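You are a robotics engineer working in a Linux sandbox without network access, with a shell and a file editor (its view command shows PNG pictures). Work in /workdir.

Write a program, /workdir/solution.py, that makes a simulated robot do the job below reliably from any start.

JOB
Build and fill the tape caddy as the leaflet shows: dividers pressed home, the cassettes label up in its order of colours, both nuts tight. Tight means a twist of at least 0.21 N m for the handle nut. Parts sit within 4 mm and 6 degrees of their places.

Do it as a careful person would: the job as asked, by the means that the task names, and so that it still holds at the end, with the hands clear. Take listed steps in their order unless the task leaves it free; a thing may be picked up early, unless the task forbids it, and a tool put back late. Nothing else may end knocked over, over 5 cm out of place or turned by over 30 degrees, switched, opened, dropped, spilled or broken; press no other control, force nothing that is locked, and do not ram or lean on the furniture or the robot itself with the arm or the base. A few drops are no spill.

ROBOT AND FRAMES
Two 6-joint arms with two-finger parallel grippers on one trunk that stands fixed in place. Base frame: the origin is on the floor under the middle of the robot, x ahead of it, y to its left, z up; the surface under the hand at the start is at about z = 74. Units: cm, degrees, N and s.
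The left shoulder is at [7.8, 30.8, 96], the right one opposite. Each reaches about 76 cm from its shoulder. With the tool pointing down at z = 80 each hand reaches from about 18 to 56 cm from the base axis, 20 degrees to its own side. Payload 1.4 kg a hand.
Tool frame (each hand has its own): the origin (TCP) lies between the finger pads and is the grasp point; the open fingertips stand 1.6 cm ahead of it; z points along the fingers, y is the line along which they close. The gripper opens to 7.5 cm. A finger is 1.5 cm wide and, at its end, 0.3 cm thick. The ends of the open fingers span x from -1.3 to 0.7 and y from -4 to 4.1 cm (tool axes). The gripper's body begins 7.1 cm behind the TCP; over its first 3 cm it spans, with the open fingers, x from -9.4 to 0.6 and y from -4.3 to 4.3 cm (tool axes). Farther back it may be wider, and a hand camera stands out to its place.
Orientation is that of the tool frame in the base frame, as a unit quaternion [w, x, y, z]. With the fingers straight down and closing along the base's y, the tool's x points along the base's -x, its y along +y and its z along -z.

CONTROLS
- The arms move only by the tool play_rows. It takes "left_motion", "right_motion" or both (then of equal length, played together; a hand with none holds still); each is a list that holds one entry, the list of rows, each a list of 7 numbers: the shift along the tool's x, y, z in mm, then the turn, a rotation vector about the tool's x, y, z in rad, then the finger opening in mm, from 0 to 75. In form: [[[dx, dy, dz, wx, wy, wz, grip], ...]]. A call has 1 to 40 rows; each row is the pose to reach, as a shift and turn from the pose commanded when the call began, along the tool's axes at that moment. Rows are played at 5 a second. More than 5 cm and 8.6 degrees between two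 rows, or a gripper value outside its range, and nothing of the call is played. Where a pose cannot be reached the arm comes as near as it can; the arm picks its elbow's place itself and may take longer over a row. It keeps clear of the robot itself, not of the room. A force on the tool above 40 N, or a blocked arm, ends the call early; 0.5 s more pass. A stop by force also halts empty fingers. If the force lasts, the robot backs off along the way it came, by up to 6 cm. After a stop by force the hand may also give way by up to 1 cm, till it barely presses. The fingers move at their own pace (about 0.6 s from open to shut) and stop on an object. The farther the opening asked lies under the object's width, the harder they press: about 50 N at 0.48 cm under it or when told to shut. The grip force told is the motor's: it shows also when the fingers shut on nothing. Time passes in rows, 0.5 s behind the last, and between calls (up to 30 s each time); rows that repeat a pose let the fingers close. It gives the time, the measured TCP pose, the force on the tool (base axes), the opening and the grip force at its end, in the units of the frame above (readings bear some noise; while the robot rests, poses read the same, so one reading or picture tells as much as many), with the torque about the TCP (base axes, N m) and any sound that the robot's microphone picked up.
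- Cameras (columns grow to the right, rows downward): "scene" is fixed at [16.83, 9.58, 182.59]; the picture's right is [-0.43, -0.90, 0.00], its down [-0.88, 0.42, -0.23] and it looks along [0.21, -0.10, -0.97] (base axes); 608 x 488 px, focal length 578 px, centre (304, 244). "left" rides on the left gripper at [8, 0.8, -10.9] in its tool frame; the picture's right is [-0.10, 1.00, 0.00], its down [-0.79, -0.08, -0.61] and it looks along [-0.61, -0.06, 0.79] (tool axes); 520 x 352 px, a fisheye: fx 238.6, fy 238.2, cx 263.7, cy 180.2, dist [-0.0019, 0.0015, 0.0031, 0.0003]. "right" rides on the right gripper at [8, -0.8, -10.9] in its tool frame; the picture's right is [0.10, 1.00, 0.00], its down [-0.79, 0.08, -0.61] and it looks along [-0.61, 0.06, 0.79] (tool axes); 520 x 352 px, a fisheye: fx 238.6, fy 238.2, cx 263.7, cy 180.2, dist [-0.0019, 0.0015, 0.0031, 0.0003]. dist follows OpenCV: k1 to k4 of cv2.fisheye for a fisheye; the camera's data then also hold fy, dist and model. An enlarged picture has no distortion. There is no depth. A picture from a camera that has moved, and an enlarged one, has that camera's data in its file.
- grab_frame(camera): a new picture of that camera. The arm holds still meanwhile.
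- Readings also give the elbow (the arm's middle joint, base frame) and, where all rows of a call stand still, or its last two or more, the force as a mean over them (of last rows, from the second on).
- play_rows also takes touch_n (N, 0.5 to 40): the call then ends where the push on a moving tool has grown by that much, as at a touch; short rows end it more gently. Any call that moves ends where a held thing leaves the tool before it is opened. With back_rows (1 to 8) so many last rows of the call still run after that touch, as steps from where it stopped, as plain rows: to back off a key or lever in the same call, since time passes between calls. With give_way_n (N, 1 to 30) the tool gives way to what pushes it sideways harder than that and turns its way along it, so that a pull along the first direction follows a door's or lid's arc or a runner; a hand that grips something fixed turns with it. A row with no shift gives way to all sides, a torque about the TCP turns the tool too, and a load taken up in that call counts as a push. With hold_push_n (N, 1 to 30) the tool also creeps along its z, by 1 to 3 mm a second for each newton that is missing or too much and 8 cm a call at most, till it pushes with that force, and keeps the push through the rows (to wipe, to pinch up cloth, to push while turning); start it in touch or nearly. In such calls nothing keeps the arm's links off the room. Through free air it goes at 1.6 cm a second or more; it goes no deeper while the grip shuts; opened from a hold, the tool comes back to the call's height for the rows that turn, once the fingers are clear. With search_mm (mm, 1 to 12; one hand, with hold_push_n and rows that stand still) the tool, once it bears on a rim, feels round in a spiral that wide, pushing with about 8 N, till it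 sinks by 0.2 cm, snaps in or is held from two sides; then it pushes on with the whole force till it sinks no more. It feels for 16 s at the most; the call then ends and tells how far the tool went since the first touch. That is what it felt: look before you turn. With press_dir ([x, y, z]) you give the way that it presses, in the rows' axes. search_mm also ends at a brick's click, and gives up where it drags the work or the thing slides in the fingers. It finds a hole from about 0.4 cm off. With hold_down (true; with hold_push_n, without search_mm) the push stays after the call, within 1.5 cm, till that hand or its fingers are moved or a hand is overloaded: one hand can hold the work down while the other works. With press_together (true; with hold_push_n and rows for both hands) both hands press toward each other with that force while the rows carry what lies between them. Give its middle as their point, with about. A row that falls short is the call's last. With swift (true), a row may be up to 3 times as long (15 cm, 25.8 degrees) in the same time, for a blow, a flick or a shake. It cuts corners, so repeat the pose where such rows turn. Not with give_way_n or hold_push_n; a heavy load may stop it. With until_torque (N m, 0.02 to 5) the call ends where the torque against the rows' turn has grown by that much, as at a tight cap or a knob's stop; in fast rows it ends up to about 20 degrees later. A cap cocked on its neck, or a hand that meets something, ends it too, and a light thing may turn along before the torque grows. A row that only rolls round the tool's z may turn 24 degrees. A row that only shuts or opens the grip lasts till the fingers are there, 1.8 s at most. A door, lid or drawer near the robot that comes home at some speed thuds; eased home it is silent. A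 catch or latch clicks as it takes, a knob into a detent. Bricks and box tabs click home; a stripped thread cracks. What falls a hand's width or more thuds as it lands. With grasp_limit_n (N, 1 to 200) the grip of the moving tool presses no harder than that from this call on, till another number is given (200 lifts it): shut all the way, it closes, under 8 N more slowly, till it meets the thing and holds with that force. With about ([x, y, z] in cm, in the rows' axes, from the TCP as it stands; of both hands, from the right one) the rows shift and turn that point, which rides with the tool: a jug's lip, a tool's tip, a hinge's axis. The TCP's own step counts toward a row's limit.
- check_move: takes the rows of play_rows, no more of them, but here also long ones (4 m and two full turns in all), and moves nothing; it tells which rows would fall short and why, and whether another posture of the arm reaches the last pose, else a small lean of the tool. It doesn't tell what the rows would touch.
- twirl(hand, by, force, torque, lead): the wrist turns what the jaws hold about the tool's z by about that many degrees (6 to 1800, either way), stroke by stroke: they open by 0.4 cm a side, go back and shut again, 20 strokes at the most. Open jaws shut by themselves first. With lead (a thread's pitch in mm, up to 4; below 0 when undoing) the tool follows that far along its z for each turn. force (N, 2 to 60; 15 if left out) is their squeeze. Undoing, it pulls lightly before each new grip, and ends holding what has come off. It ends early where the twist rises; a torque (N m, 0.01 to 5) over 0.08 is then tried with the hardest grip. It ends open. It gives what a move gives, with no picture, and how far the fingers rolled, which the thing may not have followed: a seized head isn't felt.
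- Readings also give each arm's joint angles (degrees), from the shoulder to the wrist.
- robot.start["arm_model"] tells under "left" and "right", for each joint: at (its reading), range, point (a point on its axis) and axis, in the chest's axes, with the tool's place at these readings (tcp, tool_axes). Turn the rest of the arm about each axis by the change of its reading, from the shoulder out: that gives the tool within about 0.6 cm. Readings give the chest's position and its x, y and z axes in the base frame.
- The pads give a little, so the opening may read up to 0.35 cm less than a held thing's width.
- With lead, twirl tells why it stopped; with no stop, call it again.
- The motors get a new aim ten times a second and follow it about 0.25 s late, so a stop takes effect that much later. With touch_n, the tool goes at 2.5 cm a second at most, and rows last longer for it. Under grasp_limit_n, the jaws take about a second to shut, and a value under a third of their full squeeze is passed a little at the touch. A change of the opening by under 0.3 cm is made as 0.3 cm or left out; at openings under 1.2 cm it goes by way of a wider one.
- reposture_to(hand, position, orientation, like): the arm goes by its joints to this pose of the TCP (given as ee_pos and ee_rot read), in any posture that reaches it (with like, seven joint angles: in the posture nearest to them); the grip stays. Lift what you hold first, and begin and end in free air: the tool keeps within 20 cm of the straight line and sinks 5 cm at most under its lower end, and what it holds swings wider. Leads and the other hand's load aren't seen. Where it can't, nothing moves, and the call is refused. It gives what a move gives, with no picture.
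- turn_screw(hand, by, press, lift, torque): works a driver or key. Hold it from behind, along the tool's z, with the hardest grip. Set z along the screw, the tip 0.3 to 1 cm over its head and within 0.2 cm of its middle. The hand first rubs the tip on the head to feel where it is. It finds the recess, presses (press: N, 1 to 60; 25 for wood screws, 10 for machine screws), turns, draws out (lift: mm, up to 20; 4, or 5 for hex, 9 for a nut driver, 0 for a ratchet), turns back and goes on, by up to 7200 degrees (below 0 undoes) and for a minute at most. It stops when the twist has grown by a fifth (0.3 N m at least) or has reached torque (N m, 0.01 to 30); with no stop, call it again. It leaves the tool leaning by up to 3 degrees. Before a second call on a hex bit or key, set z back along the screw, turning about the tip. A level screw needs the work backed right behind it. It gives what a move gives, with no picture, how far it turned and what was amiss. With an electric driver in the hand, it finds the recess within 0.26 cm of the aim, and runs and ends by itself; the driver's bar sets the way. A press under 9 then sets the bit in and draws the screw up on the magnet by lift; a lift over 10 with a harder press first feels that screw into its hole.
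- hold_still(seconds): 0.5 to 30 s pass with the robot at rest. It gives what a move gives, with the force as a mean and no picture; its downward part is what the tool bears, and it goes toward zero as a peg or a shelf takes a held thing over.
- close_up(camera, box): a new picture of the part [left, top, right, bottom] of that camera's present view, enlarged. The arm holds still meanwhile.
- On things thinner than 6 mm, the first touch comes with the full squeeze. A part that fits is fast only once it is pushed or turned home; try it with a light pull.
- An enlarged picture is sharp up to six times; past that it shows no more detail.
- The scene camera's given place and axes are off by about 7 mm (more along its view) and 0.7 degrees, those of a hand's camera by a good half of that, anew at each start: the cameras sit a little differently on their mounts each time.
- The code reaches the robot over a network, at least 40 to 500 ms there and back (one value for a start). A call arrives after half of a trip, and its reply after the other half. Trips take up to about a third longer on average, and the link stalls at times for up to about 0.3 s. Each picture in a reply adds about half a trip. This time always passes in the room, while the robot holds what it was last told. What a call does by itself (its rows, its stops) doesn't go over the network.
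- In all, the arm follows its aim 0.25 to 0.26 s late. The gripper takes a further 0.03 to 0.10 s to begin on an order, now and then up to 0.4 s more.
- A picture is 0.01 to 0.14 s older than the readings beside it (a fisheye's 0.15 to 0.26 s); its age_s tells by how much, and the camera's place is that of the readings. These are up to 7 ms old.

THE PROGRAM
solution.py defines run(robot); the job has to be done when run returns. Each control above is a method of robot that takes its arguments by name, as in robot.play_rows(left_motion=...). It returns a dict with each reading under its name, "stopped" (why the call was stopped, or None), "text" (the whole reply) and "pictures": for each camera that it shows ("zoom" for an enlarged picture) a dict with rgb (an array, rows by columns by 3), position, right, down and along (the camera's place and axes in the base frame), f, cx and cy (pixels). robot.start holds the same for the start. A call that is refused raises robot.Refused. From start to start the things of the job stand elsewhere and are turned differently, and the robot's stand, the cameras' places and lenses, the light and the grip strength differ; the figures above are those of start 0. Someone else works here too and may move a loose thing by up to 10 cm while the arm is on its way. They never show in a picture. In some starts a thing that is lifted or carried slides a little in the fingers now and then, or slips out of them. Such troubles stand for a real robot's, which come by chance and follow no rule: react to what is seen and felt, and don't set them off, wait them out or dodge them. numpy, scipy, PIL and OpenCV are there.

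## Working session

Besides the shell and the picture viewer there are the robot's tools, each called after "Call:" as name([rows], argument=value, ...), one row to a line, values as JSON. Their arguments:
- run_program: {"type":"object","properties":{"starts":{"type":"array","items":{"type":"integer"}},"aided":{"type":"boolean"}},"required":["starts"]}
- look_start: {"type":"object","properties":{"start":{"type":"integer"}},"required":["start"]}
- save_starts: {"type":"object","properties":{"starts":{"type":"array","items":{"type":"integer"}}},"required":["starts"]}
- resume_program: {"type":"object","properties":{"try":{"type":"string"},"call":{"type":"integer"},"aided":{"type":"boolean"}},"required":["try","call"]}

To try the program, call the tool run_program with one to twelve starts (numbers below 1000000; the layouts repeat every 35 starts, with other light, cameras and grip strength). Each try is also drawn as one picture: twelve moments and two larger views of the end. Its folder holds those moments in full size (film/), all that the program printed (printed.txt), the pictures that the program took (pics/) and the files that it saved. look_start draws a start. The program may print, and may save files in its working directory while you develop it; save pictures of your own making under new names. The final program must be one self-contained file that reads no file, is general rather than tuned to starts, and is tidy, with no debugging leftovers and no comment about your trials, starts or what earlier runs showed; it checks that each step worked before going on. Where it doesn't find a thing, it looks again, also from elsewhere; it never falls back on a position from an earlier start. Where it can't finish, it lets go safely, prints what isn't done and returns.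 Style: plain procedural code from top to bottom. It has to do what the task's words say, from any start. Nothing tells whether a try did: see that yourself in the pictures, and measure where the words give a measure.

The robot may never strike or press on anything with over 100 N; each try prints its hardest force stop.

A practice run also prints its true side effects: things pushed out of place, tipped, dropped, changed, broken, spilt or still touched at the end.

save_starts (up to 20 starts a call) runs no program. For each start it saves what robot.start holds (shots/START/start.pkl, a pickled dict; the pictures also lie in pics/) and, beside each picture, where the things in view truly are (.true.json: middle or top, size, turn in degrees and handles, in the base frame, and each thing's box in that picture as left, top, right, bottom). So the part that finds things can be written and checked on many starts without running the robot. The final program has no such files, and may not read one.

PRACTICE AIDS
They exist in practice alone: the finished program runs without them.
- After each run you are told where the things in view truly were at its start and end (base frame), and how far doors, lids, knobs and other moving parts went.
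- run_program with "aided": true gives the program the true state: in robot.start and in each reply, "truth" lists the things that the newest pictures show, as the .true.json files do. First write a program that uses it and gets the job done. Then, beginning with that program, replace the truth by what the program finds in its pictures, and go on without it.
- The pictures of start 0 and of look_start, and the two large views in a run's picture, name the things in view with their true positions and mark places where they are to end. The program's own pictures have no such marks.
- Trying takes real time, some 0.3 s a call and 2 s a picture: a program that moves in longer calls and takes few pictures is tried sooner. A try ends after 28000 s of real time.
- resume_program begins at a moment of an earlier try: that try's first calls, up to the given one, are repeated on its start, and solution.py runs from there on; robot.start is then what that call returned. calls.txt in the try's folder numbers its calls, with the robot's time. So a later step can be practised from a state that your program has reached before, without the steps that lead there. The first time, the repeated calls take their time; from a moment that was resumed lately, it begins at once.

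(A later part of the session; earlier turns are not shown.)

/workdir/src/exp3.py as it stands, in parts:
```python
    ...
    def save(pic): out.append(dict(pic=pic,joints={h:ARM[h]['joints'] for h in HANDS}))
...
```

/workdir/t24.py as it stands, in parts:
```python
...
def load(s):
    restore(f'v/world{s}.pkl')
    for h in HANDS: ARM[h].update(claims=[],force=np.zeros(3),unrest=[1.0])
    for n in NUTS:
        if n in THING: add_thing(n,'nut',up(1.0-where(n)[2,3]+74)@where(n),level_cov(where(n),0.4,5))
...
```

```bash
cd /workdir && ls runs/057_start327 && ls runs/057_start327/pics | wc -l && cat runs/057_start327/printed.txt && cut -c1-150 runs/057_start327/calls.txt | head -130
```

```text
calls.txt
film
film.png
pics
printed.txt
solution.py
132
Not done: divider 1, divider 2, divider 3, divider 4, divider 5, divider 6, upright 1, upright 2, green, red, blue, yellow, purple, orange, black, handle, nut 1, nut 2, bottle
1 3.2 s play_rows
2 6.2 s play_rows
3 6.6 s grab_frame
4 7.2 s grab_frame
5 13.7 s play_rows
6 14.1 s grab_frame
7 14.9 s close_up
8 18.9 s play_rows
9 19.2 s grab_frame
10 23.7 s play_rows
11 24.0 s grab_frame
12 29.5 s play_rows
13 29.8 s grab_frame
14 35.8 s play_rows
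15 37.8 s play_rows
16 38.2 s grab_frame
17 44.1 s play_rows
18 44.6 s grab_frame
19 47.0 s play_rows
20 47.3 s grab_frame
21 53.3 s play_rows
22 54.8 s play_rows
23 55.2 s grab_frame
24 59.7 s play_rows
25 60.0 s grab_frame
26 66.1 s play_rows
27 70.0 s play_rows
28 70.3 s grab_frame
29 76.5 s play_rows
30 76.9 s grab_frame
31 80.2 s play_rows
32 84.8 s play_rows
33 85.2 s close_up
34 87.7 s play_rows
35 89.9 s play_rows
36 90.2 s close_up
37 92.6 s play_rows
38 94.5 s play_rows
39 94.8 s close_up
40 95.8 s grab_frame
41 101.8 s play_rows
42 103.7 s play_rows
43 104.0 s grab_frame
44 107.6 s play_rows
45 108.0 s grab_frame
46 108.8 s close_up
47 109.6 s close_up
48 115.7 s play_rows
49 117.8 s play_rows
50 118.3 s grab_frame
51 118.9 s grab_frame
52 121.5 s play_rows
53 121.8 s grab_frame
54 122.8 s close_up
55 125.1 s close_up
56 126.3 s close_up
57 127.2 s close_up
58 128.9 s close_up
59 130.3 s close_up
60 131.5 s close_up
61 132.8 s close_up
62 136.8 s play_rows
63 137.2 s grab_frame
64 138.8 s close_up
65 140.1 s close_up
66 140.8 s close_up
67 143.8 s play_rows
68 144.2 s grab_frame
69 145.2 s close_up
70 146.3 s close_up
71 147.6 s close_up
72 149.0 s close_up
73 150.5 s close_up
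74 151.7 s close_up
75 158.5 s play_rows
76 164.5 s play_rows
77 164.9 s grab_frame
78 167.8 s play_rows
79 168.1 s grab_frame
80 169.1 s close_up
81 169.8 s close_up
82 170.7 s close_up
83 171.9 s close_up
84 176.6 s play_rows
85 177.0 s close_up
86 180.3 s play_rows
87 180.7 s grab_frame
88 184.5 s play_rows
89 184.9 s grab_frame
90 185.8 s close_up
91 186.8 s close_up
92 190.8 s play_rows
93 191.1 s close_up
94 191.7 s close_up
95 197.5 s play_rows
96 197.8 s close_up
97 200.9 s play_rows
98 203.2 s play_rows
99 203.7 s close_up
100 206.3 s play_rows
101 210.6 s play_rows
102 210.9 s close_up
103 215.3 s play_rows
104 217.6 s play_rows
105 218.0 s close_up
106 220.6 s play_rows
107 223.7 s play_rows
108 224.1 s close_up
109 227.4 s play_rows
110 231.3 s play_rows
111 231.6 s close_up
112 237.8 s play_rows
```

View /workdir/runs/057_start327/film.png

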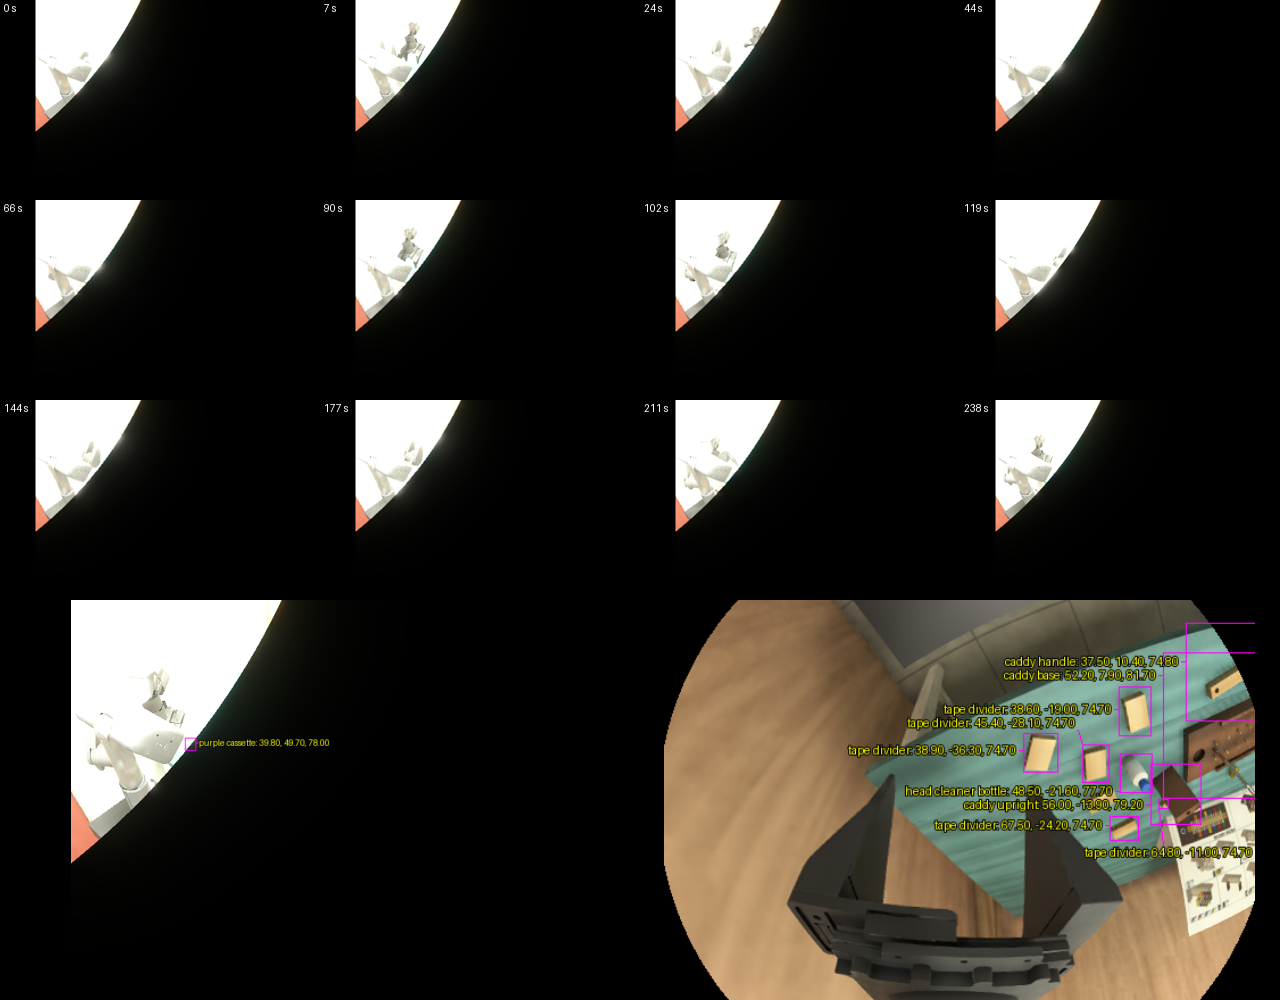

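```bash
cd /workdir && cp solution.py old/solution_final_057.py && cat src/survey.py
```

```text
# ---------------------------------------------------------------- the survey

DIVIDERS = ["divider %d" % k for k in range(1, 7)]
UPRIGHTS, NUTS = ["upright 1", "upright 2"], ["nut 1", "nut 2"]
LOOSE = ["leaflet", "base", "rack", "handle", "bottle"] + UPRIGHTS + DIVIDERS + NUTS


def find_missing(camera, names, by_shape=False):
    """Look for those of the things whose place is unknown."""
    if any(name not in THING for name in names):
        pic, failed = snapshot(camera), set()
        for name in names if map_table(pic) else []:
            if name not in THING and name.split()[0] not in failed and not find_in(pic, name, by_shape):
                failed.add(name.split()[0])
        keep(pic, list(THING))


def step_aside(hand):
    """Swing an arm to where it hides least of the table from the scene camera."""
    x, y = np.meshgrid(np.arange(27, 70, 3.0), np.arange(-50, 52, 3.0))
    P = np.column_stack([x.ravel(), y.ravel(), np.full(x.size, TABLE + 1)])
    eye, now = where("scene camera")[:3, 3], ARM[hand]["joints"]
    q = np.radians(RANDOM.uniform([-125, -35, 85, 60, 90, 0], [-20, 15, 130, 80, 90, 0], (60, 6)))
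    swing_out = PARK + np.multiply.outer(np.linspace(0.1, 1, 10), q - PARK)
    q = q[(posture_gap(hand, swing_out, obstacles()).min(0) > 2.5) & (tool_at(hand, q)[:, 2, 2] < -0.8)]
    cost = travel(now, q) / 3000
    for k, posture in enumerate(q):
        ARM[hand]["joints"] = posture
        cost[k] += np.mean(cast(eye, unit(P - eye), arm_solids(hand))[1] >= 0)
    ARM[hand]["joints"] = now
    return any(go(hand, posture) for posture in q[np.argsort(cost)[:3]])


def nearer_hand(point):
    return HANDS[int(point[1] < 0)]


def unlike(sights):
    """A cost for lines of sight that are near earlier ones."""
    return lambda sight: sum(3 * np.exp(-np.sum((sight - earlier) ** 2, 1) / 0.3) for earlier in sights)


def sight_line(hand, point):
    return unit(point - where(hand + " camera")[:3, 3])


def view_from_above(hand, point, sights):
    patch = point + np.array([(x, y, 0) for x in (-7, 0, 7) for y in (-7, 0, 7)])
    there = take_view(hand, patch, (26, 36), liking=unlike(sights), hidden=list(THING), slopes=(40, 88))
    sights.append(sight_line(hand, point))
    return there


def confirm(name, camera):
    """Look at a part that was just found from another side too, and drop the find if it doesn't hold."""
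    sights = [sight_line(camera, where(name)[:3, 3])]
    for hand in sorted(HANDS, key=lambda hand: hand != nearer_hand(where(name)[:3, 3])):
        if not ARM[hand]["held"] and take_view(hand, corners_of(name), (20, 32), liking=unlike(sights), hidden=[name]):
            verdict = look(hand, [name], border=40, ends=True)[name]
            log("confirm", name, verdict)
            if verdict is False:
                del THING[name]
            elif name in COLOURS and np.linalg.norm(relative("rack", name)[0][:3, 3] - RACK_SLOTS, axis=1).min() < 0.8:
                attach(name, "rack")
            if verdict is not None:
                break


def search(names):
    """Look for things with every camera, from more and more places; for a lost part, first where it was last
    seen. Tells whether all were found."""
    before, near, sights = ROOM["unsure"], LAST_SEEN.get(names[0]), []
    ROOM["unsure"] = max(before, 11.0)
    spots = [np.array([x, y, TABLE]) for x in (58, 34) for y in (0, 25, -25, 45, -45)]
    if near is None:
        spots = [None] + spots[:3] + [None] + spots[3:] + [None] + spots[::-1]
    else:
        spots.sort(key=lambda spot: np.linalg.norm(spot - near))
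        spots = [near, near, None] * 2 + spots + [near] * 3
    for k, spot in enumerate(spots):
        if all(name in THING for name in names):
            break
        if spot is None:
            camera = "scene"
            for hand in HANDS * (k > 2):
                step_aside(hand)
        else:
            camera = nearer_hand(spot) if k % 2 == 0 or abs(spot[1]) > 15 else other(nearer_hand(spot))
            camera = other(camera) if ARM[camera]["held"] else camera
            if not view_from_above(camera, spot, sights if spot is near else []):
                continue
        missing, by_shape = [name for name in names if name not in THING], k > 4 and k % 3 != 1
        find_missing(camera, missing, by_shape)
        for name in missing:
            if name in THING and (by_shape or near is not None or name == "leaflet"):
                confirm(name, camera)
    ROOM["unsure"] = before
    return all(name in THING for name in names)


def relocate(name):
    """Find the base or the rack, with all that rides on it, wherever it was pushed to. A first view that fits
    another place nearly as well doesn't count."""
    old, extra, sights, ROOM["unsure"] = VALUE[name], slack(name, 2.0, 8), [], 17.0
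    for k, camera in enumerate(("scene", "scene") + HANDS * 2 + ("scene",)):
        span = range(-8, 9, 4) if k < 6 else range(-24, 25, 4)
        steps = [(shift([x, y, 0]), a * DEG) for x in span for y in span for a in (-20, 0, 20)]
        for hand in HANDS * (k in (1, 6)):
            step_aside(hand)
        if camera in HANDS and not view_from_above(camera, old[:3, 3] * [1, 1, 0] + TABLE * UP, sights):
            continue
        pic, fits = snapshot(camera, corners_of(name), 200 if camera in HANDS else 65), []
        for step, angle in steps:
            VALUE[name] = step @ about(old[:3, 3], angle) @ old
            fits.append((fit_thing(pic, name, extra), VALUE[name]))
        marks = np.array([fit["share"] * min(fit["count"] / 60, 1) for fit, _ in fits])
        places = np.array([moved(T, fit["change"])[:3, 3] for fit, T in fits])
        rival = marks[np.linalg.norm(places - places[marks.argmax()], axis=1) > 0.8].max(initial=0)
        log("RELOCATE", name, camera, k, marks.max(), rival, places[marks.argmax()] - old[:3, 3])
        if marks.max() > max(0.62 if k < 6 or name == "base" else 0.45, (rival + 0.08) * (k in (0, 2))):
            fit, VALUE[name] = fits[np.argmax(marks)]
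            loosen(name, extra)
            believe(fit)
            keep(pic, [name])
            ROOM["unsure"] = 0.0
            ROOM["moved"].discard(name)
            THING[name].update({"in sight": camera == "scene", "screened": camera in HANDS})
            return
        VALUE[name] = old
    raise LookupError("the %s is nowhere to be seen" % name)


def calibrate(hand):
    """Learn an arm's true geometry by looking at the base from several sides."""
    pics, sights, good = [], [], 0
    for _ in range(9):
        if good == 5 or not take_view(hand, corners_of("base"), (32, 42) if good < 2 else (24, 36),
                                      liking=unlike(sights), hidden=["base"]):
            continue
        sights.append(sight_line(hand, where("base")[:3, 3]))
        pics.append(snapshot(hand))
        fit = fit_thing(pics[-1], "base")
        if fit["share"] < 0.6:
            wider = [fit_thing(pics[-1], "base", variances(cm, 2 * cm)) for cm in (1.0, 2.5)]
            fit = max(fit, *wider, key=lambda f: f["share"])
        log("calibrate", hand, fit["share"], fit["count"], fit["surprise"], fit["change"] * [1, 1, 1, 57, 57, 57])
        if fit["share"] > 0.5:
            believe(fit)
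            good += 1
        keep(pics[-1], ["base"])
    return bool(pics) and calibrate_mount(hand, pics) and good >= 3


def read_colours(pic, spots, hidden):
    """The colours at seven groups of points, each colour once, or None if the picture leaves doubt."""
    P = apply(inv(where(pic["camera"] + " camera")), spots)
    uv, dist = project(pic, P), np.linalg.norm(P, axis=-1)
    depth = cast(0 * UP, unit(P).reshape(-1, 3), surroundings(pic, [hidden]))[0].reshape(dist.shape)
    seen, tone = in_view(pic, uv, 3) & (depth > dist - 0.5), pick_pixels(tones(pic), uv)
    if seen.sum(1).min() < 3:
        return None
    distance = np.array([[np.median(np.linalg.norm((t[s] - TONE[c][0]) / TONE[c][1] * [1, 1, 0.5], axis=1))
                          for c in COLOURS] for t, s in zip(tone, seen)])
    order = linear_sum_assignment(distance)[1]
    log("colours", hidden, [COLOURS[k] for k in order], distance[range(7), order], np.sort(distance)[:, 1])
    sure = (distance.argmin(1) == order).all() and distance[range(7), order].max() < 2.5
    return [COLOURS[k] for k in order] if sure else None


def colours_on(name, spots):
    """Read a row of colours on a thing, with the scene camera or else from nearer."""
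    for camera in ("scene",) + HANDS * 5:
        if not search([name]):
            break
        flat = apply(where(name), spots.reshape(-1, 3))
        if camera in HANDS and not take_view(camera, flat[::5], (22, 42), hidden=[name],
                                             slopes=(20, 60) if name == "leaflet" else (55, 88)):
            continue
        pic = snapshot(camera, flat, 25)
        verdict = track(pic, name)
        found = verdict and read_colours(pic, apply(where(name), spots), name)
        keep(pic, [name])
        if found:
            return found
        if verdict is False:
            try:
                relocate(name)
            except LookupError:
                del THING[name]
    return None


def survey():
    """Find all things, calibrate both arms and read the colours. Gives the leaflet's order, or None."""
    ROOM.update(lens=LINK["robot"].start["pictures"]["scene"], unsure=11.0)
    map_table(adopt(ROOM["lens"], "scene"))
    for hand in HANDS:
        step_aside(hand)
    find_missing("scene", LOOSE)
    outline = ROOM["outline"]
    if not search(["base"]) or not all(calibrate(hand) or calibrate(hand) for hand in HANDS):
        return None
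    ROOM["outline"] = outline  # What the hand cameras added before their calibration is too rough to keep.
    for _ in range(3):  # The base also ties the scene camera to the arms.
        if not THING["base"]["in sight"]:
            for hand in HANDS:
                step_aside(hand)
            look("scene", ["base"], border=40)
    if not search(["leaflet"]):
        return None
    search(LOOSE)
    patch = np.array([(x, side * y, 0) for x in (-0.3, 0, 0.3) for y in (3.8, 4.3, 4.8) for side in (-1, 1)])
    drawn = np.array([[x, 0, 0] + patch for x in SEATS_AT["cassette"]])
    order = colours_on("leaflet", PANEL + 0.518 * drawn[..., [2, 0, 1]] * [1, -1, 1])
    racked = "rack" in THING and colours_on("rack", np.array([slot + 3.45 * UP + patch for slot in RACK_SLOTS]))
    for colour, slot in zip(racked or (), RACK_SLOTS):
        add_thing(colour, shift(slot), variances([0.1, 0.15, 0.03], [0.1, 1.0, 0.7]), "rack")
        THING[colour]["oriented"], THING["rack"]["shape"] = 0.7, THING["rack"]["shape"][:1]
    ROOM["unsure"] = 0.0
    return order if racked else None
```

```bash
cd /workdir && ls runs/057_start300/film | tail -5; ls runs/057_start300/pics | tail -6; cat mont.py; ls runs/057_start327/pics | grep png | tr '\n' ' '
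```

```text
07_1962s.png
08_2551s.png
09_3140s.png
10_3663s.png
11_4249s.png
974_zoom.json
974_zoom.png
976_left.json
976_left.png
977_zoom.json
977_zoom.png
import sys
from PIL import Image
def mont(files,out,cols=2,scale=1.0):
    ims=[Image.open(f).convert('RGB') for f in files]
    ims=[i.resize((int(i.width*scale),int(i.height*scale)),Image.LANCZOS) for i in ims]
    w=max(i.width for i in ims);h=max(i.height for i in ims)
    rows=(len(ims)+cols-1)//cols
    m=Image.new('RGB',(w*cols,h*rows))
    for k,i in enumerate(ims): m.paste(i,((k%cols)*w,(k//cols)*h))
    m.save(out)
if __name__=='__main__':
    mont(sys.argv[4:],sys.argv[1],int(sys.argv[2]),float(sys.argv[3]))
000_left.png 000_right.png 000_scene.png 004_scene.png 005_scene.png 008_right.png 009_zoom.png 012_left.png 014_left.png 018_left.png 022_left.png 025_left.png 027_right.png 031_right.png 034_right.png 038_right.png 041_right.png 045_zoom.png 049_zoom.png 052_zoom.png 053_scene.png 057_right.png 060_left.png 061_zoom.png 062_zoom.png 066_left.png 067_scene.png 069_right.png 070_zoom.png 071_zoom.png 072_zoom.png 074_zoom.png 075_zoom.png 076_zoom.png 077_zoom.png 078_zoom.png 081_left.png 082_zoom.png 083_zoom.png 084_zoom.png 086_right.png 088_zoom.png 089_zoom.png 090_zoom.png 091_zoom.png 092_zoom.png 093_zoom.png 097_scene.png 099_left.png 100_zoom.png 101_zoom.png 102_zoom.png 103_zoom.png 106_zoom.png 108_right.png 110_right.png 111_zoom.png 112_zoom.png 115_zoom.png 116_zoom.png 119_zoom.png 122_zoom.png 126_zoom.png 129_zoom.png 133_zoom.png 136_zoom.png 
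```

```bash
cd /workdir && python -c "
from PIL import Image, ImageDraw
S=[300,303,306,309,312,315,318,321,324]
for j in range(0,9,3):
    m=Image.new('RGB',(1280,1200))
    for k,s in enumerate(S[j:j+3]):
        im=Image.open(f'runs/057_start{s}/film.png').convert('RGB').crop((0,600,1280,1000))
        ImageDraw.Draw(im).text((5,5),str(s),fill='white')
        m.paste(im,(0,400*k))
    m.save(f'v/end57_{j//3}.png')
import glob,json,numpy as np
m=Image.new('RGB',(1500,1200))
C={300:(54.1,-2.3),303:(55,4),306:(49.9,-6),309:(51.6,-6.5),312:(46.6,7),315:(45.1,-1),318:(50.1,-1),321:(48.4,-1.8),324:(46.5,-.1)}
for k,s in enumerate(S):
    f=sorted(glob.glob(f'runs/057_start{s}/film/*.png'))[-1]
    c=json.load(open(f'runs/057_start{s}/pics/000_scene.json'))
    im=Image.open(f).convert('RGB')
    d=np.array([*C[s],81])-np.array(c['position'])
    u=c['cx']+c['f']*(d@c['right'])/(d@c['along']); v=c['cy']+c['f']*(d@c['down'])/(d@c['along'])
    print(s,im.size,u,v)
    im=im.crop((int(u-125),int(v-100),int(u+125),int(v+100))).resize((500,400),Image.LANCZOS)
    ImageDraw.Draw(im).text((5,5),str(s),fill='red')
    m.paste(im,(500*(k%3),400*(k//3)))
m.save('v/end57_all.png')
fs=sorted(glob.glob('runs/057_start327/pics/*.png'))
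fs=[f for f in fs if int(f.split('/')[-1][:3])>=57 and 'scene' not in f]
m=Image.new('RGB',(7*260,6*200))
for k,f in enumerate(fs[:42]):
    im=Image.open(f).convert('RGB'); im.thumbnail((260,200)); ImageDraw.Draw(im).text((3,3),f.split('/')[-1],fill='red')
    m.paste(im,(260*(k%7),200*(k//7)))
m.save('v/s327.png'); print(len(fs))
"
```

```text
300 (640, 400) 322.4122060690246 223.07211066407683
303 (640, 400) 302.8245806692347 214.01719054087178
306 (640, 400) 302.26203365732715 197.97150595747632
309 (640, 400) 330.4995080876332 215.1112460449541
312 (640, 400) 281.8388211248469 222.040383515501
315 (640, 400) 263.7565748921989 197.75045024515586
318 (640, 400) 312.9188950825672 191.45121127963324
321 (640, 400) 337.97157883003797 222.52839977688163
324 (640, 400) 272.8091636366086 198.73495420815345
43
```

View /workdir/v/end57_all.png

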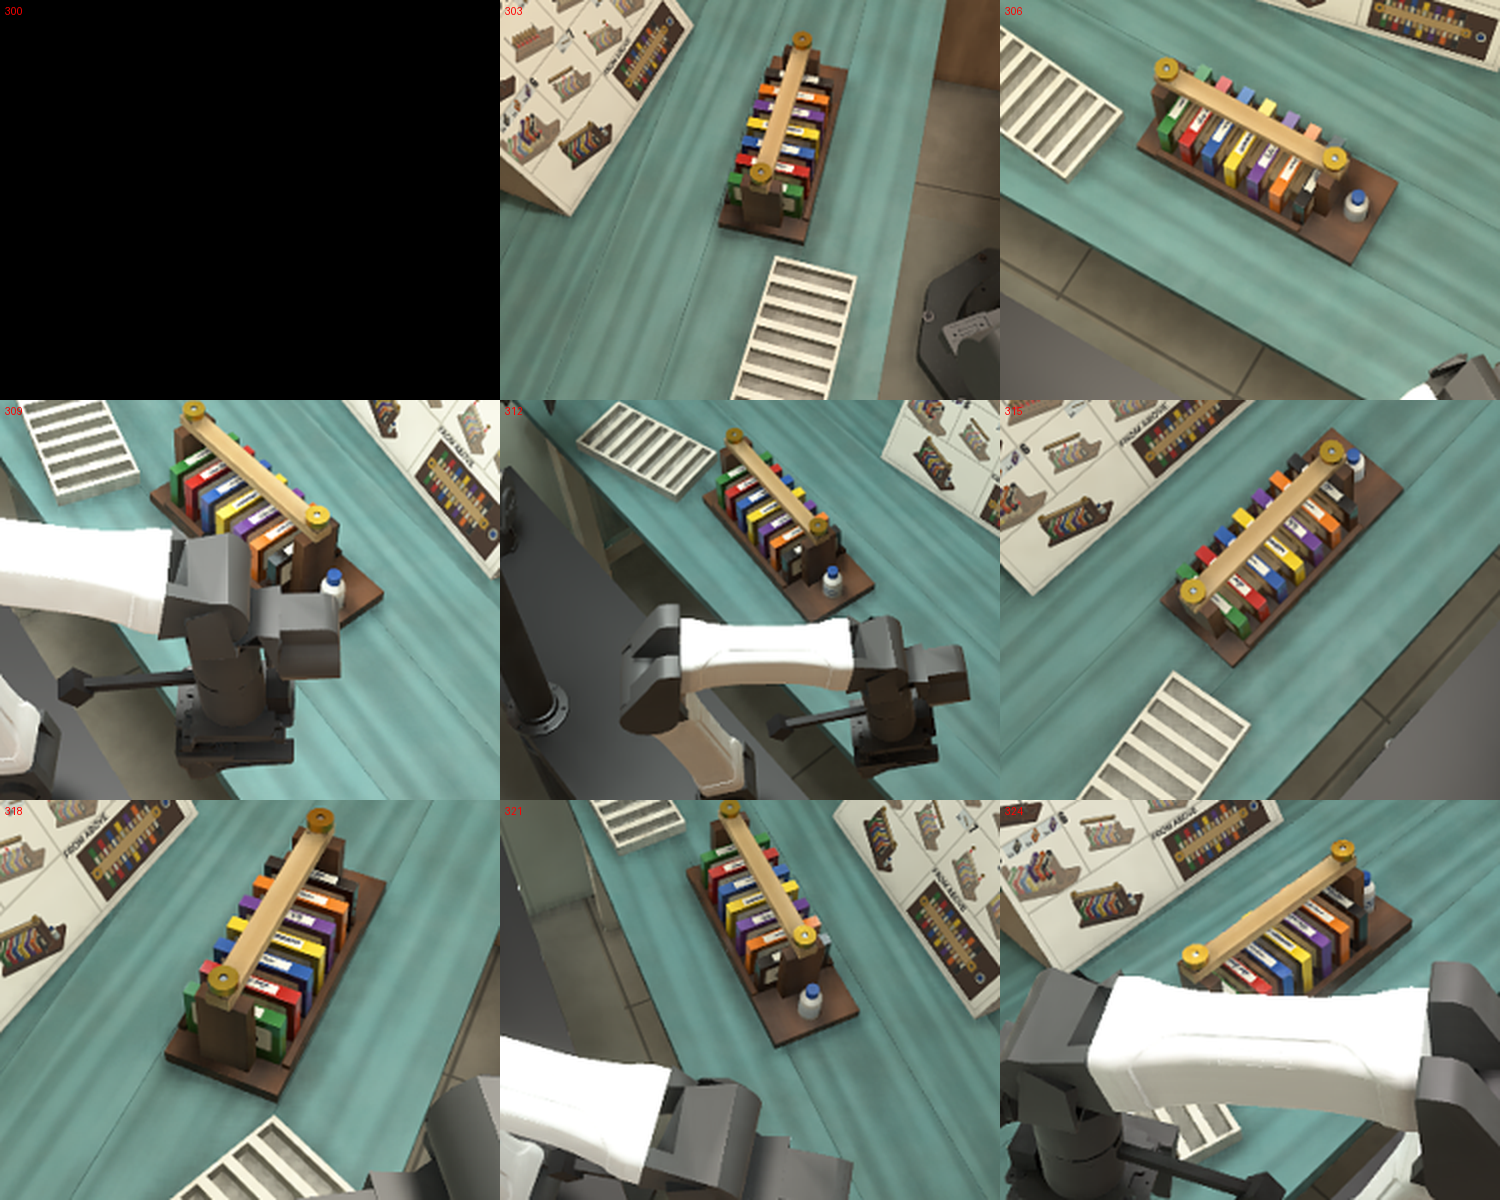

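View /workdir/v/s327.png

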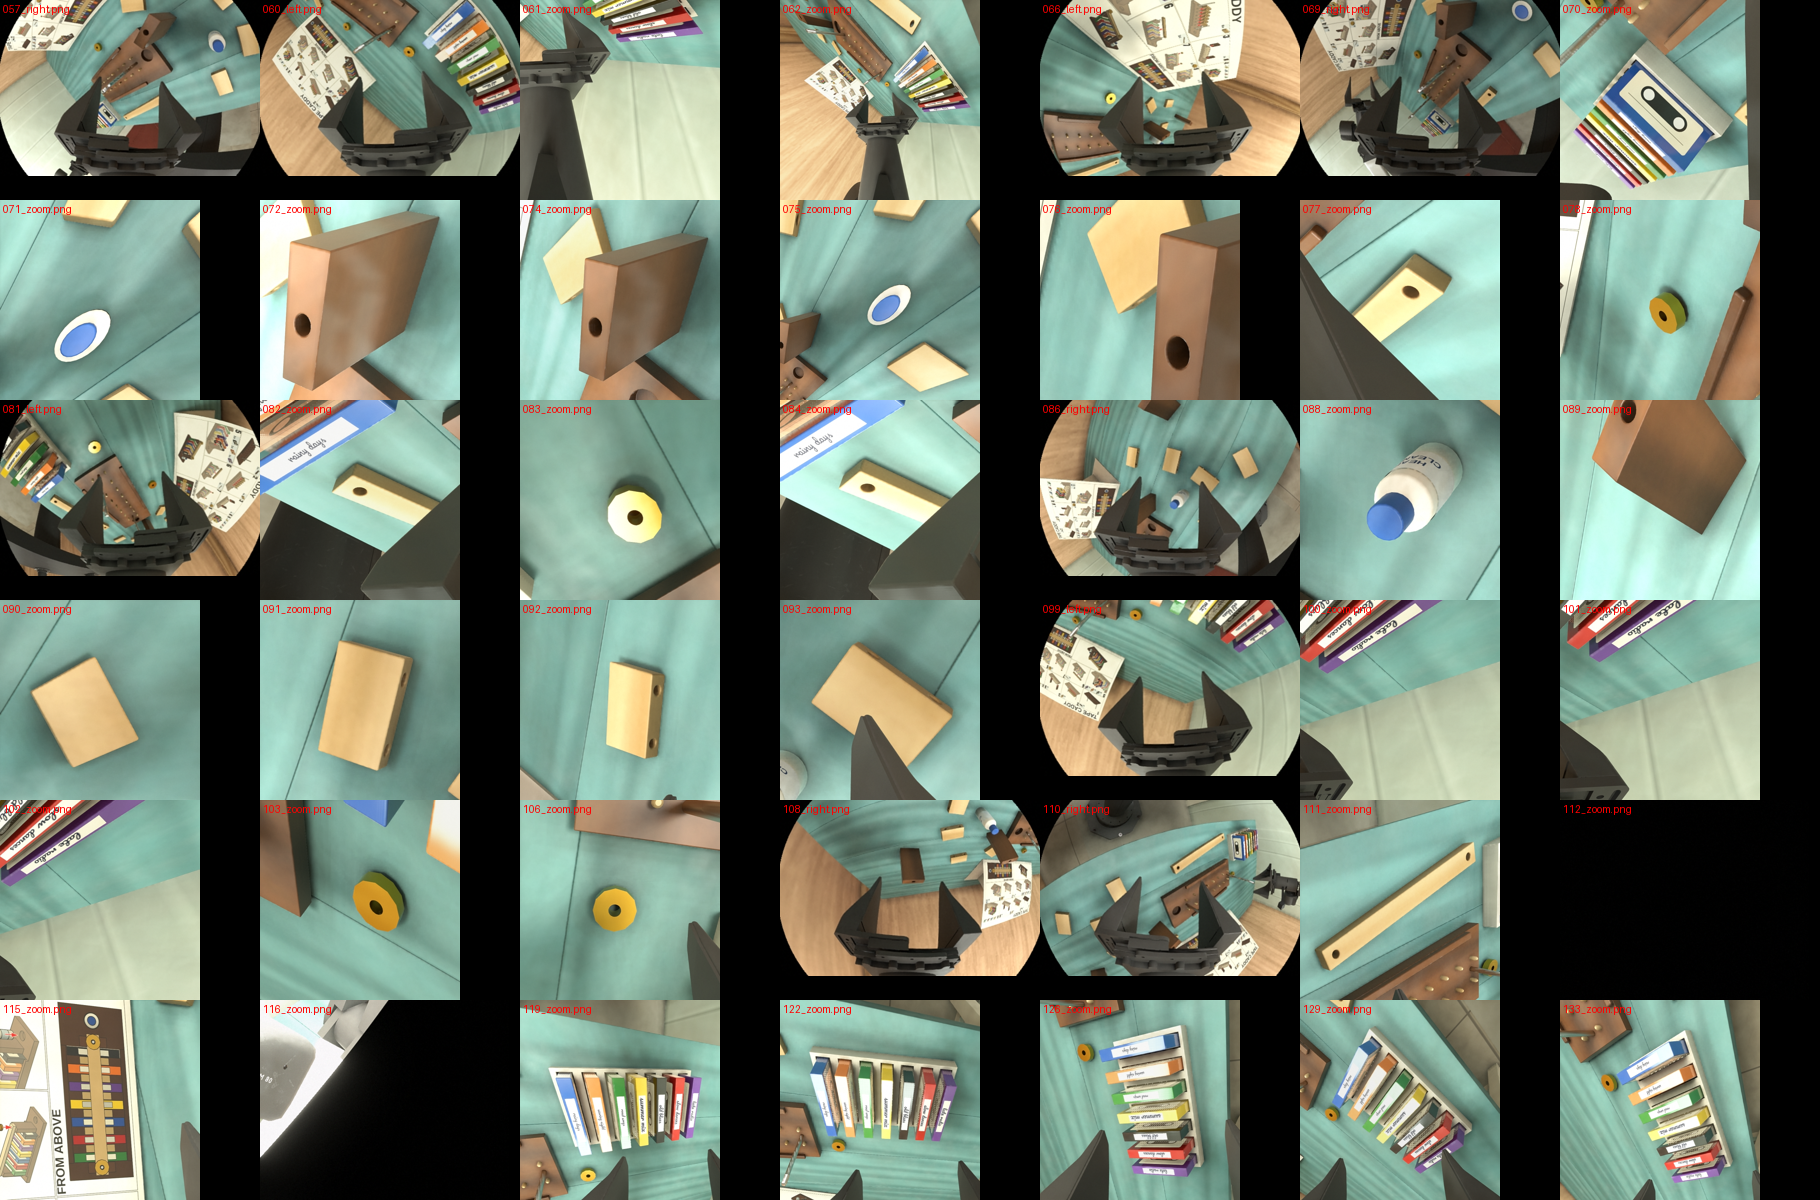

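```bash
cd /workdir && cat dev.py && cat src/devrun.py src/devjob.py | head -120; grep -n "TONE" src/*.py | cut -c1-200; grep -n -A22 "^def tones" src/*.py | cut -d- -f3-
```

```text
import sys,pickle,json,os,time
MODS='kin state cam shapes parts track look find move plan goal survey act fit screw drag job'.split()+os.environ.get('MORE','').split()
for _m in MODS:
    exec(compile(open(os.environ.get('SRC','/workdir/src')+f'/{_m}.py').read(),f'/workdir/src/{_m}.py','exec'))
np.set_printoptions(precision=3,suppress=True,linewidth=200)
def shot(s): return pickle.load(open(f'/workdir/shots/{s}/start.pkl','rb'))
def bgr(pic,scale=1): return cv2.resize(np.ascontiguousarray(pic['rgb'][...,::-1]),None,fx=scale,fy=scale,interpolation=cv2.INTER_CUBIC if scale>=1 else cv2.INTER_AREA)
def dots(im,uv,scale=1,col=(0,0,255),r=14):
    for u in uv: cv2.circle(im,(int(((u[0]+.5)*scale-.5)*16),int(((u[1]+.5)*scale-.5)*16)),r,col,-1,cv2.LINE_AA,4)
    return im
def draw(pic,names=None,scale=1,im=None,col=(0,0,255),step=7.0):
    if im is None: im=bgr(pic,scale)
    for n in names or THING:
        T=relative(pic['camera']+' camera',n)[0]
        m=edge_samples(pic,T,THING[n]['shape'],surroundings(pic,[n]),step)
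        dots(im,project(pic,apply(T,m['X'])),scale,col)
    return im
def sheet(ims,out,cols=4):
    h=max(i.shape[0] for i in ims); w=max(i.shape[1] for i in ims)
    ims=[np.pad(i,((0,h-i.shape[0]),(0,w-i.shape[1]),(0,0))) for i in ims]
    while len(ims)%cols: ims.append(ims[0]*0)
    cv2.imwrite(out,np.vstack([np.hstack(ims[i:i+cols]) for i in range(0,len(ims),cols)]))
def truth_of(s):
    out=[]
    for c in ('scene','right','left'):
        for t in json.load(open(f'/workdir/shots/{s}/pics/000_{c}.true.json'))['things']:
            if not any(t['centre']==o['centre'] for o in out): out.append(t)
    return out
exec(open('/workdir/src/devtruth.py').read())
def load_state(path='/workdir/v/state0.pkl'):
    for d,s in zip((VALUE,BLOCK,PARENT,THING,FILTER,ARM),pickle.load(open(path,'rb'))): d.clear(); d.update(s)
def sync(l):
    for h in HANDS: note_joints(h,inverse(h,read_pose(l['r'],h))[0]); ARM[h]['gap']=l['r'][h+'_finger_gap']
    return adopt(l['pic'],l['cam'])
def all_points(pic,T,shape,step=12.0):
    P=[]
    for Ts,s in spread_out(shape,T):
        if s['edges']:
            for p,t in outline(s,inv(Ts)[:3,3],step*np.linalg.norm(Ts[:3,3])/pic['f']): P.append(apply(Ts,p))
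    return np.vstack(P)
def fit_geometry(views,g,names,rounds=(10,8,6,5,4,3,3),sd=0.3):
    from scipy.spatial import cKDTree
    for reach in rounds:
        H=np.eye(len(names))/sd**2; b=np.zeros(len(names)); store=[]; allm=[]
        for v in views:
            pic,T=v['pic'],v['T']; make=lambda g:part_shape(v['kind'],v['colour'],g)
            m=edge_samples(pic,T,make(g),v['others'],12.0)
            if len(m['X'])<6: store.append(None); continue
            found,trust,J=edge_offsets(pic,T,m,reach)
            P=apply(T,m['X']); K=[]
            for n in names:
                Q=all_points(pic,T,make({**g,n:g[n]+1e-3})); d,i=cKDTree(Q).query(P)
                k=np.sum((project(pic,Q[i])-project(pic,P))*m['across'],1)/1e-3; k[d>0.02]=0; K.append(k)
            K=np.array(K).T
            w=trust/(1+(found/(0.4*reach))**2)**2/3
            pr=np.linalg.inv(v['cov'])
            A=J.T@(J*w[:,None])+pr; Bm=J.T@(K*w[:,None]); a=J.T@(w*found)-pr@offset(v['T0'],T)
            H+=K.T@(K*w[:,None])-Bm.T@np.linalg.solve(A,Bm); b+=K.T@(w*found)-Bm.T@np.linalg.solve(A,a)
            store.append((A,Bm,a)); allm.append(found[trust>0.3])
        d=np.linalg.solve(H,b)
        for n,x in zip(names,d): g[n]+=x
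        for v,s in zip(views,store):
            if s is not None: v['T']=moved(v['T'],np.linalg.solve(s[0],s[2]-s[1]@d))
    print('mad %.2f'%np.median(np.abs(np.concatenate(allm))),' '.join('%s=%.3f(%.3f)'%(n,g[n],s) for n,s in zip(names,np.sqrt(np.diag(np.linalg.inv(H))))))
    return g
def view_of(pic,n):
    T,H,cov=relative(pic['camera']+' camera',n)
    return dict(pic=pic,T=T,T0=T,cov=cov+variances(0.01,0.03),others=surroundings(pic,[n]),kind=THING[n]['kind'],colour=THING[n]['colour'],name=n)
def survey(s,run='012'):
    d=pickle.load(open(f'/workdir/runs/{run}_start{s}/survey.pkl','rb')); THING.clear(); start_filter(d['start']); return d['pics']
def enter(l):
    for h in HANDS: note_joints(h,l['joints'][h])
    return l['pic']

def log(*w): print(*[('%.3g'%x if isinstance(x,float) else x) for x in w])
def fake_zoom(pics):
    def snap(camera,points=None,border=8):
        if points is None: return pics[0]
        P=apply(inv(where(camera+' camera')),points)
        inside=[p for p in pics[1:] if in_view(p,project(p,P),1).all()]
        return dict(inside[0] if inside else pics[0])
    return snap
STATE=lambda:(VALUE,BLOCK,PARENT,THING,FILTER,ARM,ROOM,LAST_SEEN)
def restore(path):
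    for d,s in zip(STATE(),pickle.load(open(path,'rb'))): d.clear(); d.update(s)
def load_pic(path):
    j=json.load(open(path[:-4]+'.json')); j['rgb']=cv2.imread(path)[...,::-1].copy(); return j
_restore=restore
def restore(path):
    _restore(path)
    for h in HANDS:
        if h+' stretch' not in VALUE: set_block(h+' stretch',np.zeros(6),STRETCH)


import sys,pickle,time,os,traceback
np.set_printoptions(precision=2,suppress=True,linewidth=200)
DEV=dict(n=0,calls=0,t0=time.time(),clock=0,file=None,rec=[])
def log(*w):
    print('[%d %.0fs %.0f]'%(DEV['calls'],DEV['clock'],time.process_time()),*[('%.3g'%x if isinstance(x,float) else x) for x in w],file=DEV['file'],flush=True)
def bgr(pic,scale=1): return cv2.resize(np.ascontiguousarray(pic['rgb'][...,::-1]),None,fx=scale,fy=scale,interpolation=cv2.INTER_CUBIC if scale>=1 else cv2.INTER_AREA)
def dots(im,uv,scale=1,col=(0,0,255),r=14):
    for u in uv: cv2.circle(im,(int(((u[0]+.5)*scale-.5)*16),int(((u[1]+.5)*scale-.5)*16)),r,col,-1,cv2.LINE_AA,4)
    return im
def draw(pic,names=None,scale=1,im=None,col=(0,0,255),step=9.0):
    if im is None: im=bgr(pic,scale)
    for n in names or THING:
        T=relative(pic['camera']+' camera',n)[0]
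        m=edge_samples(pic,T,THING[n]['shape'],surroundings(pic,[n]),step)
        dots(im,project(pic,apply(T,m['X'])),scale,col)
    return im
def keep(pic,names,tag=''):
    im=draw(pic,names) if names else bgr(pic); cv2.putText(im,'%d %s %s'%(DEV['calls'],pic['camera'],tag),(4,16),0,0.55,(255,0,255),2)
    cv2.imwrite('o%04d.jpg'%DEV['calls'],im,[1,80])
STATE=lambda:(VALUE,BLOCK,PARENT,THING,FILTER,ARM,ROOM,LAST_SEEN)
def dump(pic,names):
    if DEV.get('dump') and len(names)>1: pickle.dump((STATE(),pic,names),open('look%04d.pkl'%DEV['calls'],'wb'))
def checkpoint(tag=''):
    pickle.dump(DEV['rec'],open('rec.pkl','wb'))
    pickle.dump(STATE(),open('state%04d.pkl'%DEV['calls'],'wb')); log('checkpoint',tag)
def restore(path):
    for d,s in zip(STATE(),pickle.load(open(path,'rb'))): d.clear(); d.update(s)
    DEV['calls']=int(path[-8:-4])
    for h in HANDS:
        if h+' stretch' not in VALUE: set_block(h+' stretch',np.zeros(6),STRETCH)
class Spy:
    def __init__(s,robot): s.r=robot; s.start=robot.start; s.Refused=robot.Refused
    def __getattr__(s,name):
        f=getattr(s.r,name)
        def call(**kw):
            r=f(**kw); DEV['calls']+=1; DEV['clock']=r.get('clock',DEV['clock'])
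            if 'truth' in r: DEV['truth']=r['truth']
            odd={k:v for k,v in r.items() if not k.startswith(('left_','right_','chest','head pan')) and 'joints allow' not in k and 'cx and cy' not in k and not k.startswith('stopped in') and k not in('clock','pictures','text','truth','taken','stops so far') and v is not None}
            if name=='play_rows':
                h='left' if 'left_motion' in kw else 'right'; row=np.array(kw[h+'_motion'][0][-1]); C=moved(ARM[h]['command'],np.r_[row[:3]/10,row[3:6]])
                DEV['rec'].append((DEV['calls'],h,sys._getframe(2).f_code.co_name,sys._getframe(3).f_code.co_name,C,read_pose(r,h),r.get(h+'_mean force',r[h+'_force']),r[h+'_wrist_torque'],r[h+'_finger_gap']))
            if odd: log(name,'ODD',odd)
            return r
        return call
def dev_begin(robot):
    DEV['file']=open('log.txt','w'); LINK['robot']=Spy(robot)

def rest_of_job():
    undone = DIVIDERS + UPRIGHTS + list(COLOURS) + ["handle"] + NUTS + ["bottle"]
    for names,seats,height in steps_for(ROOM['order']):
        done=[n for n in names if PARENT.get(n)=='base' and n in THING and not (n in NUTS and VALUE[n][2,3]>14.95)]
        seats=[x for x in seats if not any(abs(VALUE[n][0,3]-x)<1 for n in done)]
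        todo=[n for n in names if n not in done]
        if todo and PARENT.get('handle')!='base': draw_base()
        if todo: make_room([name for name in undone if name not in names or name in DIVIDERS], height)
        if EARLY: break
        left=do_step(todo,seats)
        undone = [name for name in undone if name in left or name not in names]
        if left: log('LEFT',left); print('LEFT',left); break
    clear_hands()
    checkpoint('end')
def run(robot):
    dev_begin(robot)
    try:
        if RESUME: restore(RESUME); take_in(robot.start) if 'left_ee_pos' in robot.start else 0
        else:
            start_filter(robot.start); ROOM['order']=survey()
            log('ORDER',ROOM['order'],'missing',[n for n in LOOSE if n not in THING]); checkpoint()
        if ROOM['order']: rest_of_job()
    except Exception: log('CRASH',traceback.format_exc()); print('CRASH'); checkpoint('crash')
RESUME=None
EARLY=False
src/find.py:6:TONE = dict(table=((0, 0, -0.15), (0.09, 0.075, 0.75)), pale=((0.45, -0.28, 0.18), (0.09, 0.13, 0.36)),
src/find.py:13:TONE.update(dict.fromkeys(("tray", "sticker", "steel"), ((0.28, 0.0, -0.2), (0.14, 0.14, 1.3))),
src/find.py:50:    centre, spread = np.array(TONE[paint], np.float32)
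src/find.py:87:    paints = np.array([s["paint"] if s["paint"] in TONE else "" for _, s in solids] + ["table"])[index]
src/survey.py:164:    distance = np.array([[np.median(np.linalg.norm((t[s] - TONE[c][0]) / TONE[c][1] * [1, 1, 0.5], axis=1))
src/find.py:35:def tones(pic):
    """The picture's colours against the table's, which takes out the camera's brightness and colour cast."""
    if "tones" not in pic:
        rgb, P = smooth(pic, 0.8)[::4, ::4], on_plane(pic, pixel_grid(pic, 4), TABLE)
        r, g, b = np.moveaxis(rgb, -1, 0)
        table = (np.abs(P[..., 0] - 52) < 30) & (np.abs(P[..., 1]) < 55) & (g > 1.15 * r) & (b > r) & (g > 50)
        if table.mean() > 0.12 or pic["camera"] + " tint" not in ROOM:
            ROOM[pic["camera"] + " tint"] = np.median(rgb[table], 0) if table.any() else np.array(PAINT["table"])
        L = np.log((smooth(pic, 0.8) + 6) / (ROOM[pic["camera"] + " tint"] + 6)).astype(np.float32)
        pic["tones"] = np.stack([L[..., 0] - L[..., 1], L[..., 2] - L[..., 1], L[..., 1]], -1)
    return pic["tones"]


def likeness(tone, paint):
    """From 1 for the paint's own colour down to 0."""
    centre, spread = np.array(TONE[paint], np.float32)
    miss = np.sum(((tone - centre) / spread) ** 2, -1)
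    if paint == "plate":  # In any light, brown wood that faces up is rosier than all other wood.
        miss += (np.minimum(tone[..., 0] + tone[..., 1] - 0.37, 0) / 0.075) ** 2
    return 1 / (1 + miss ** 3 / 3)


def map_table(pic):
```

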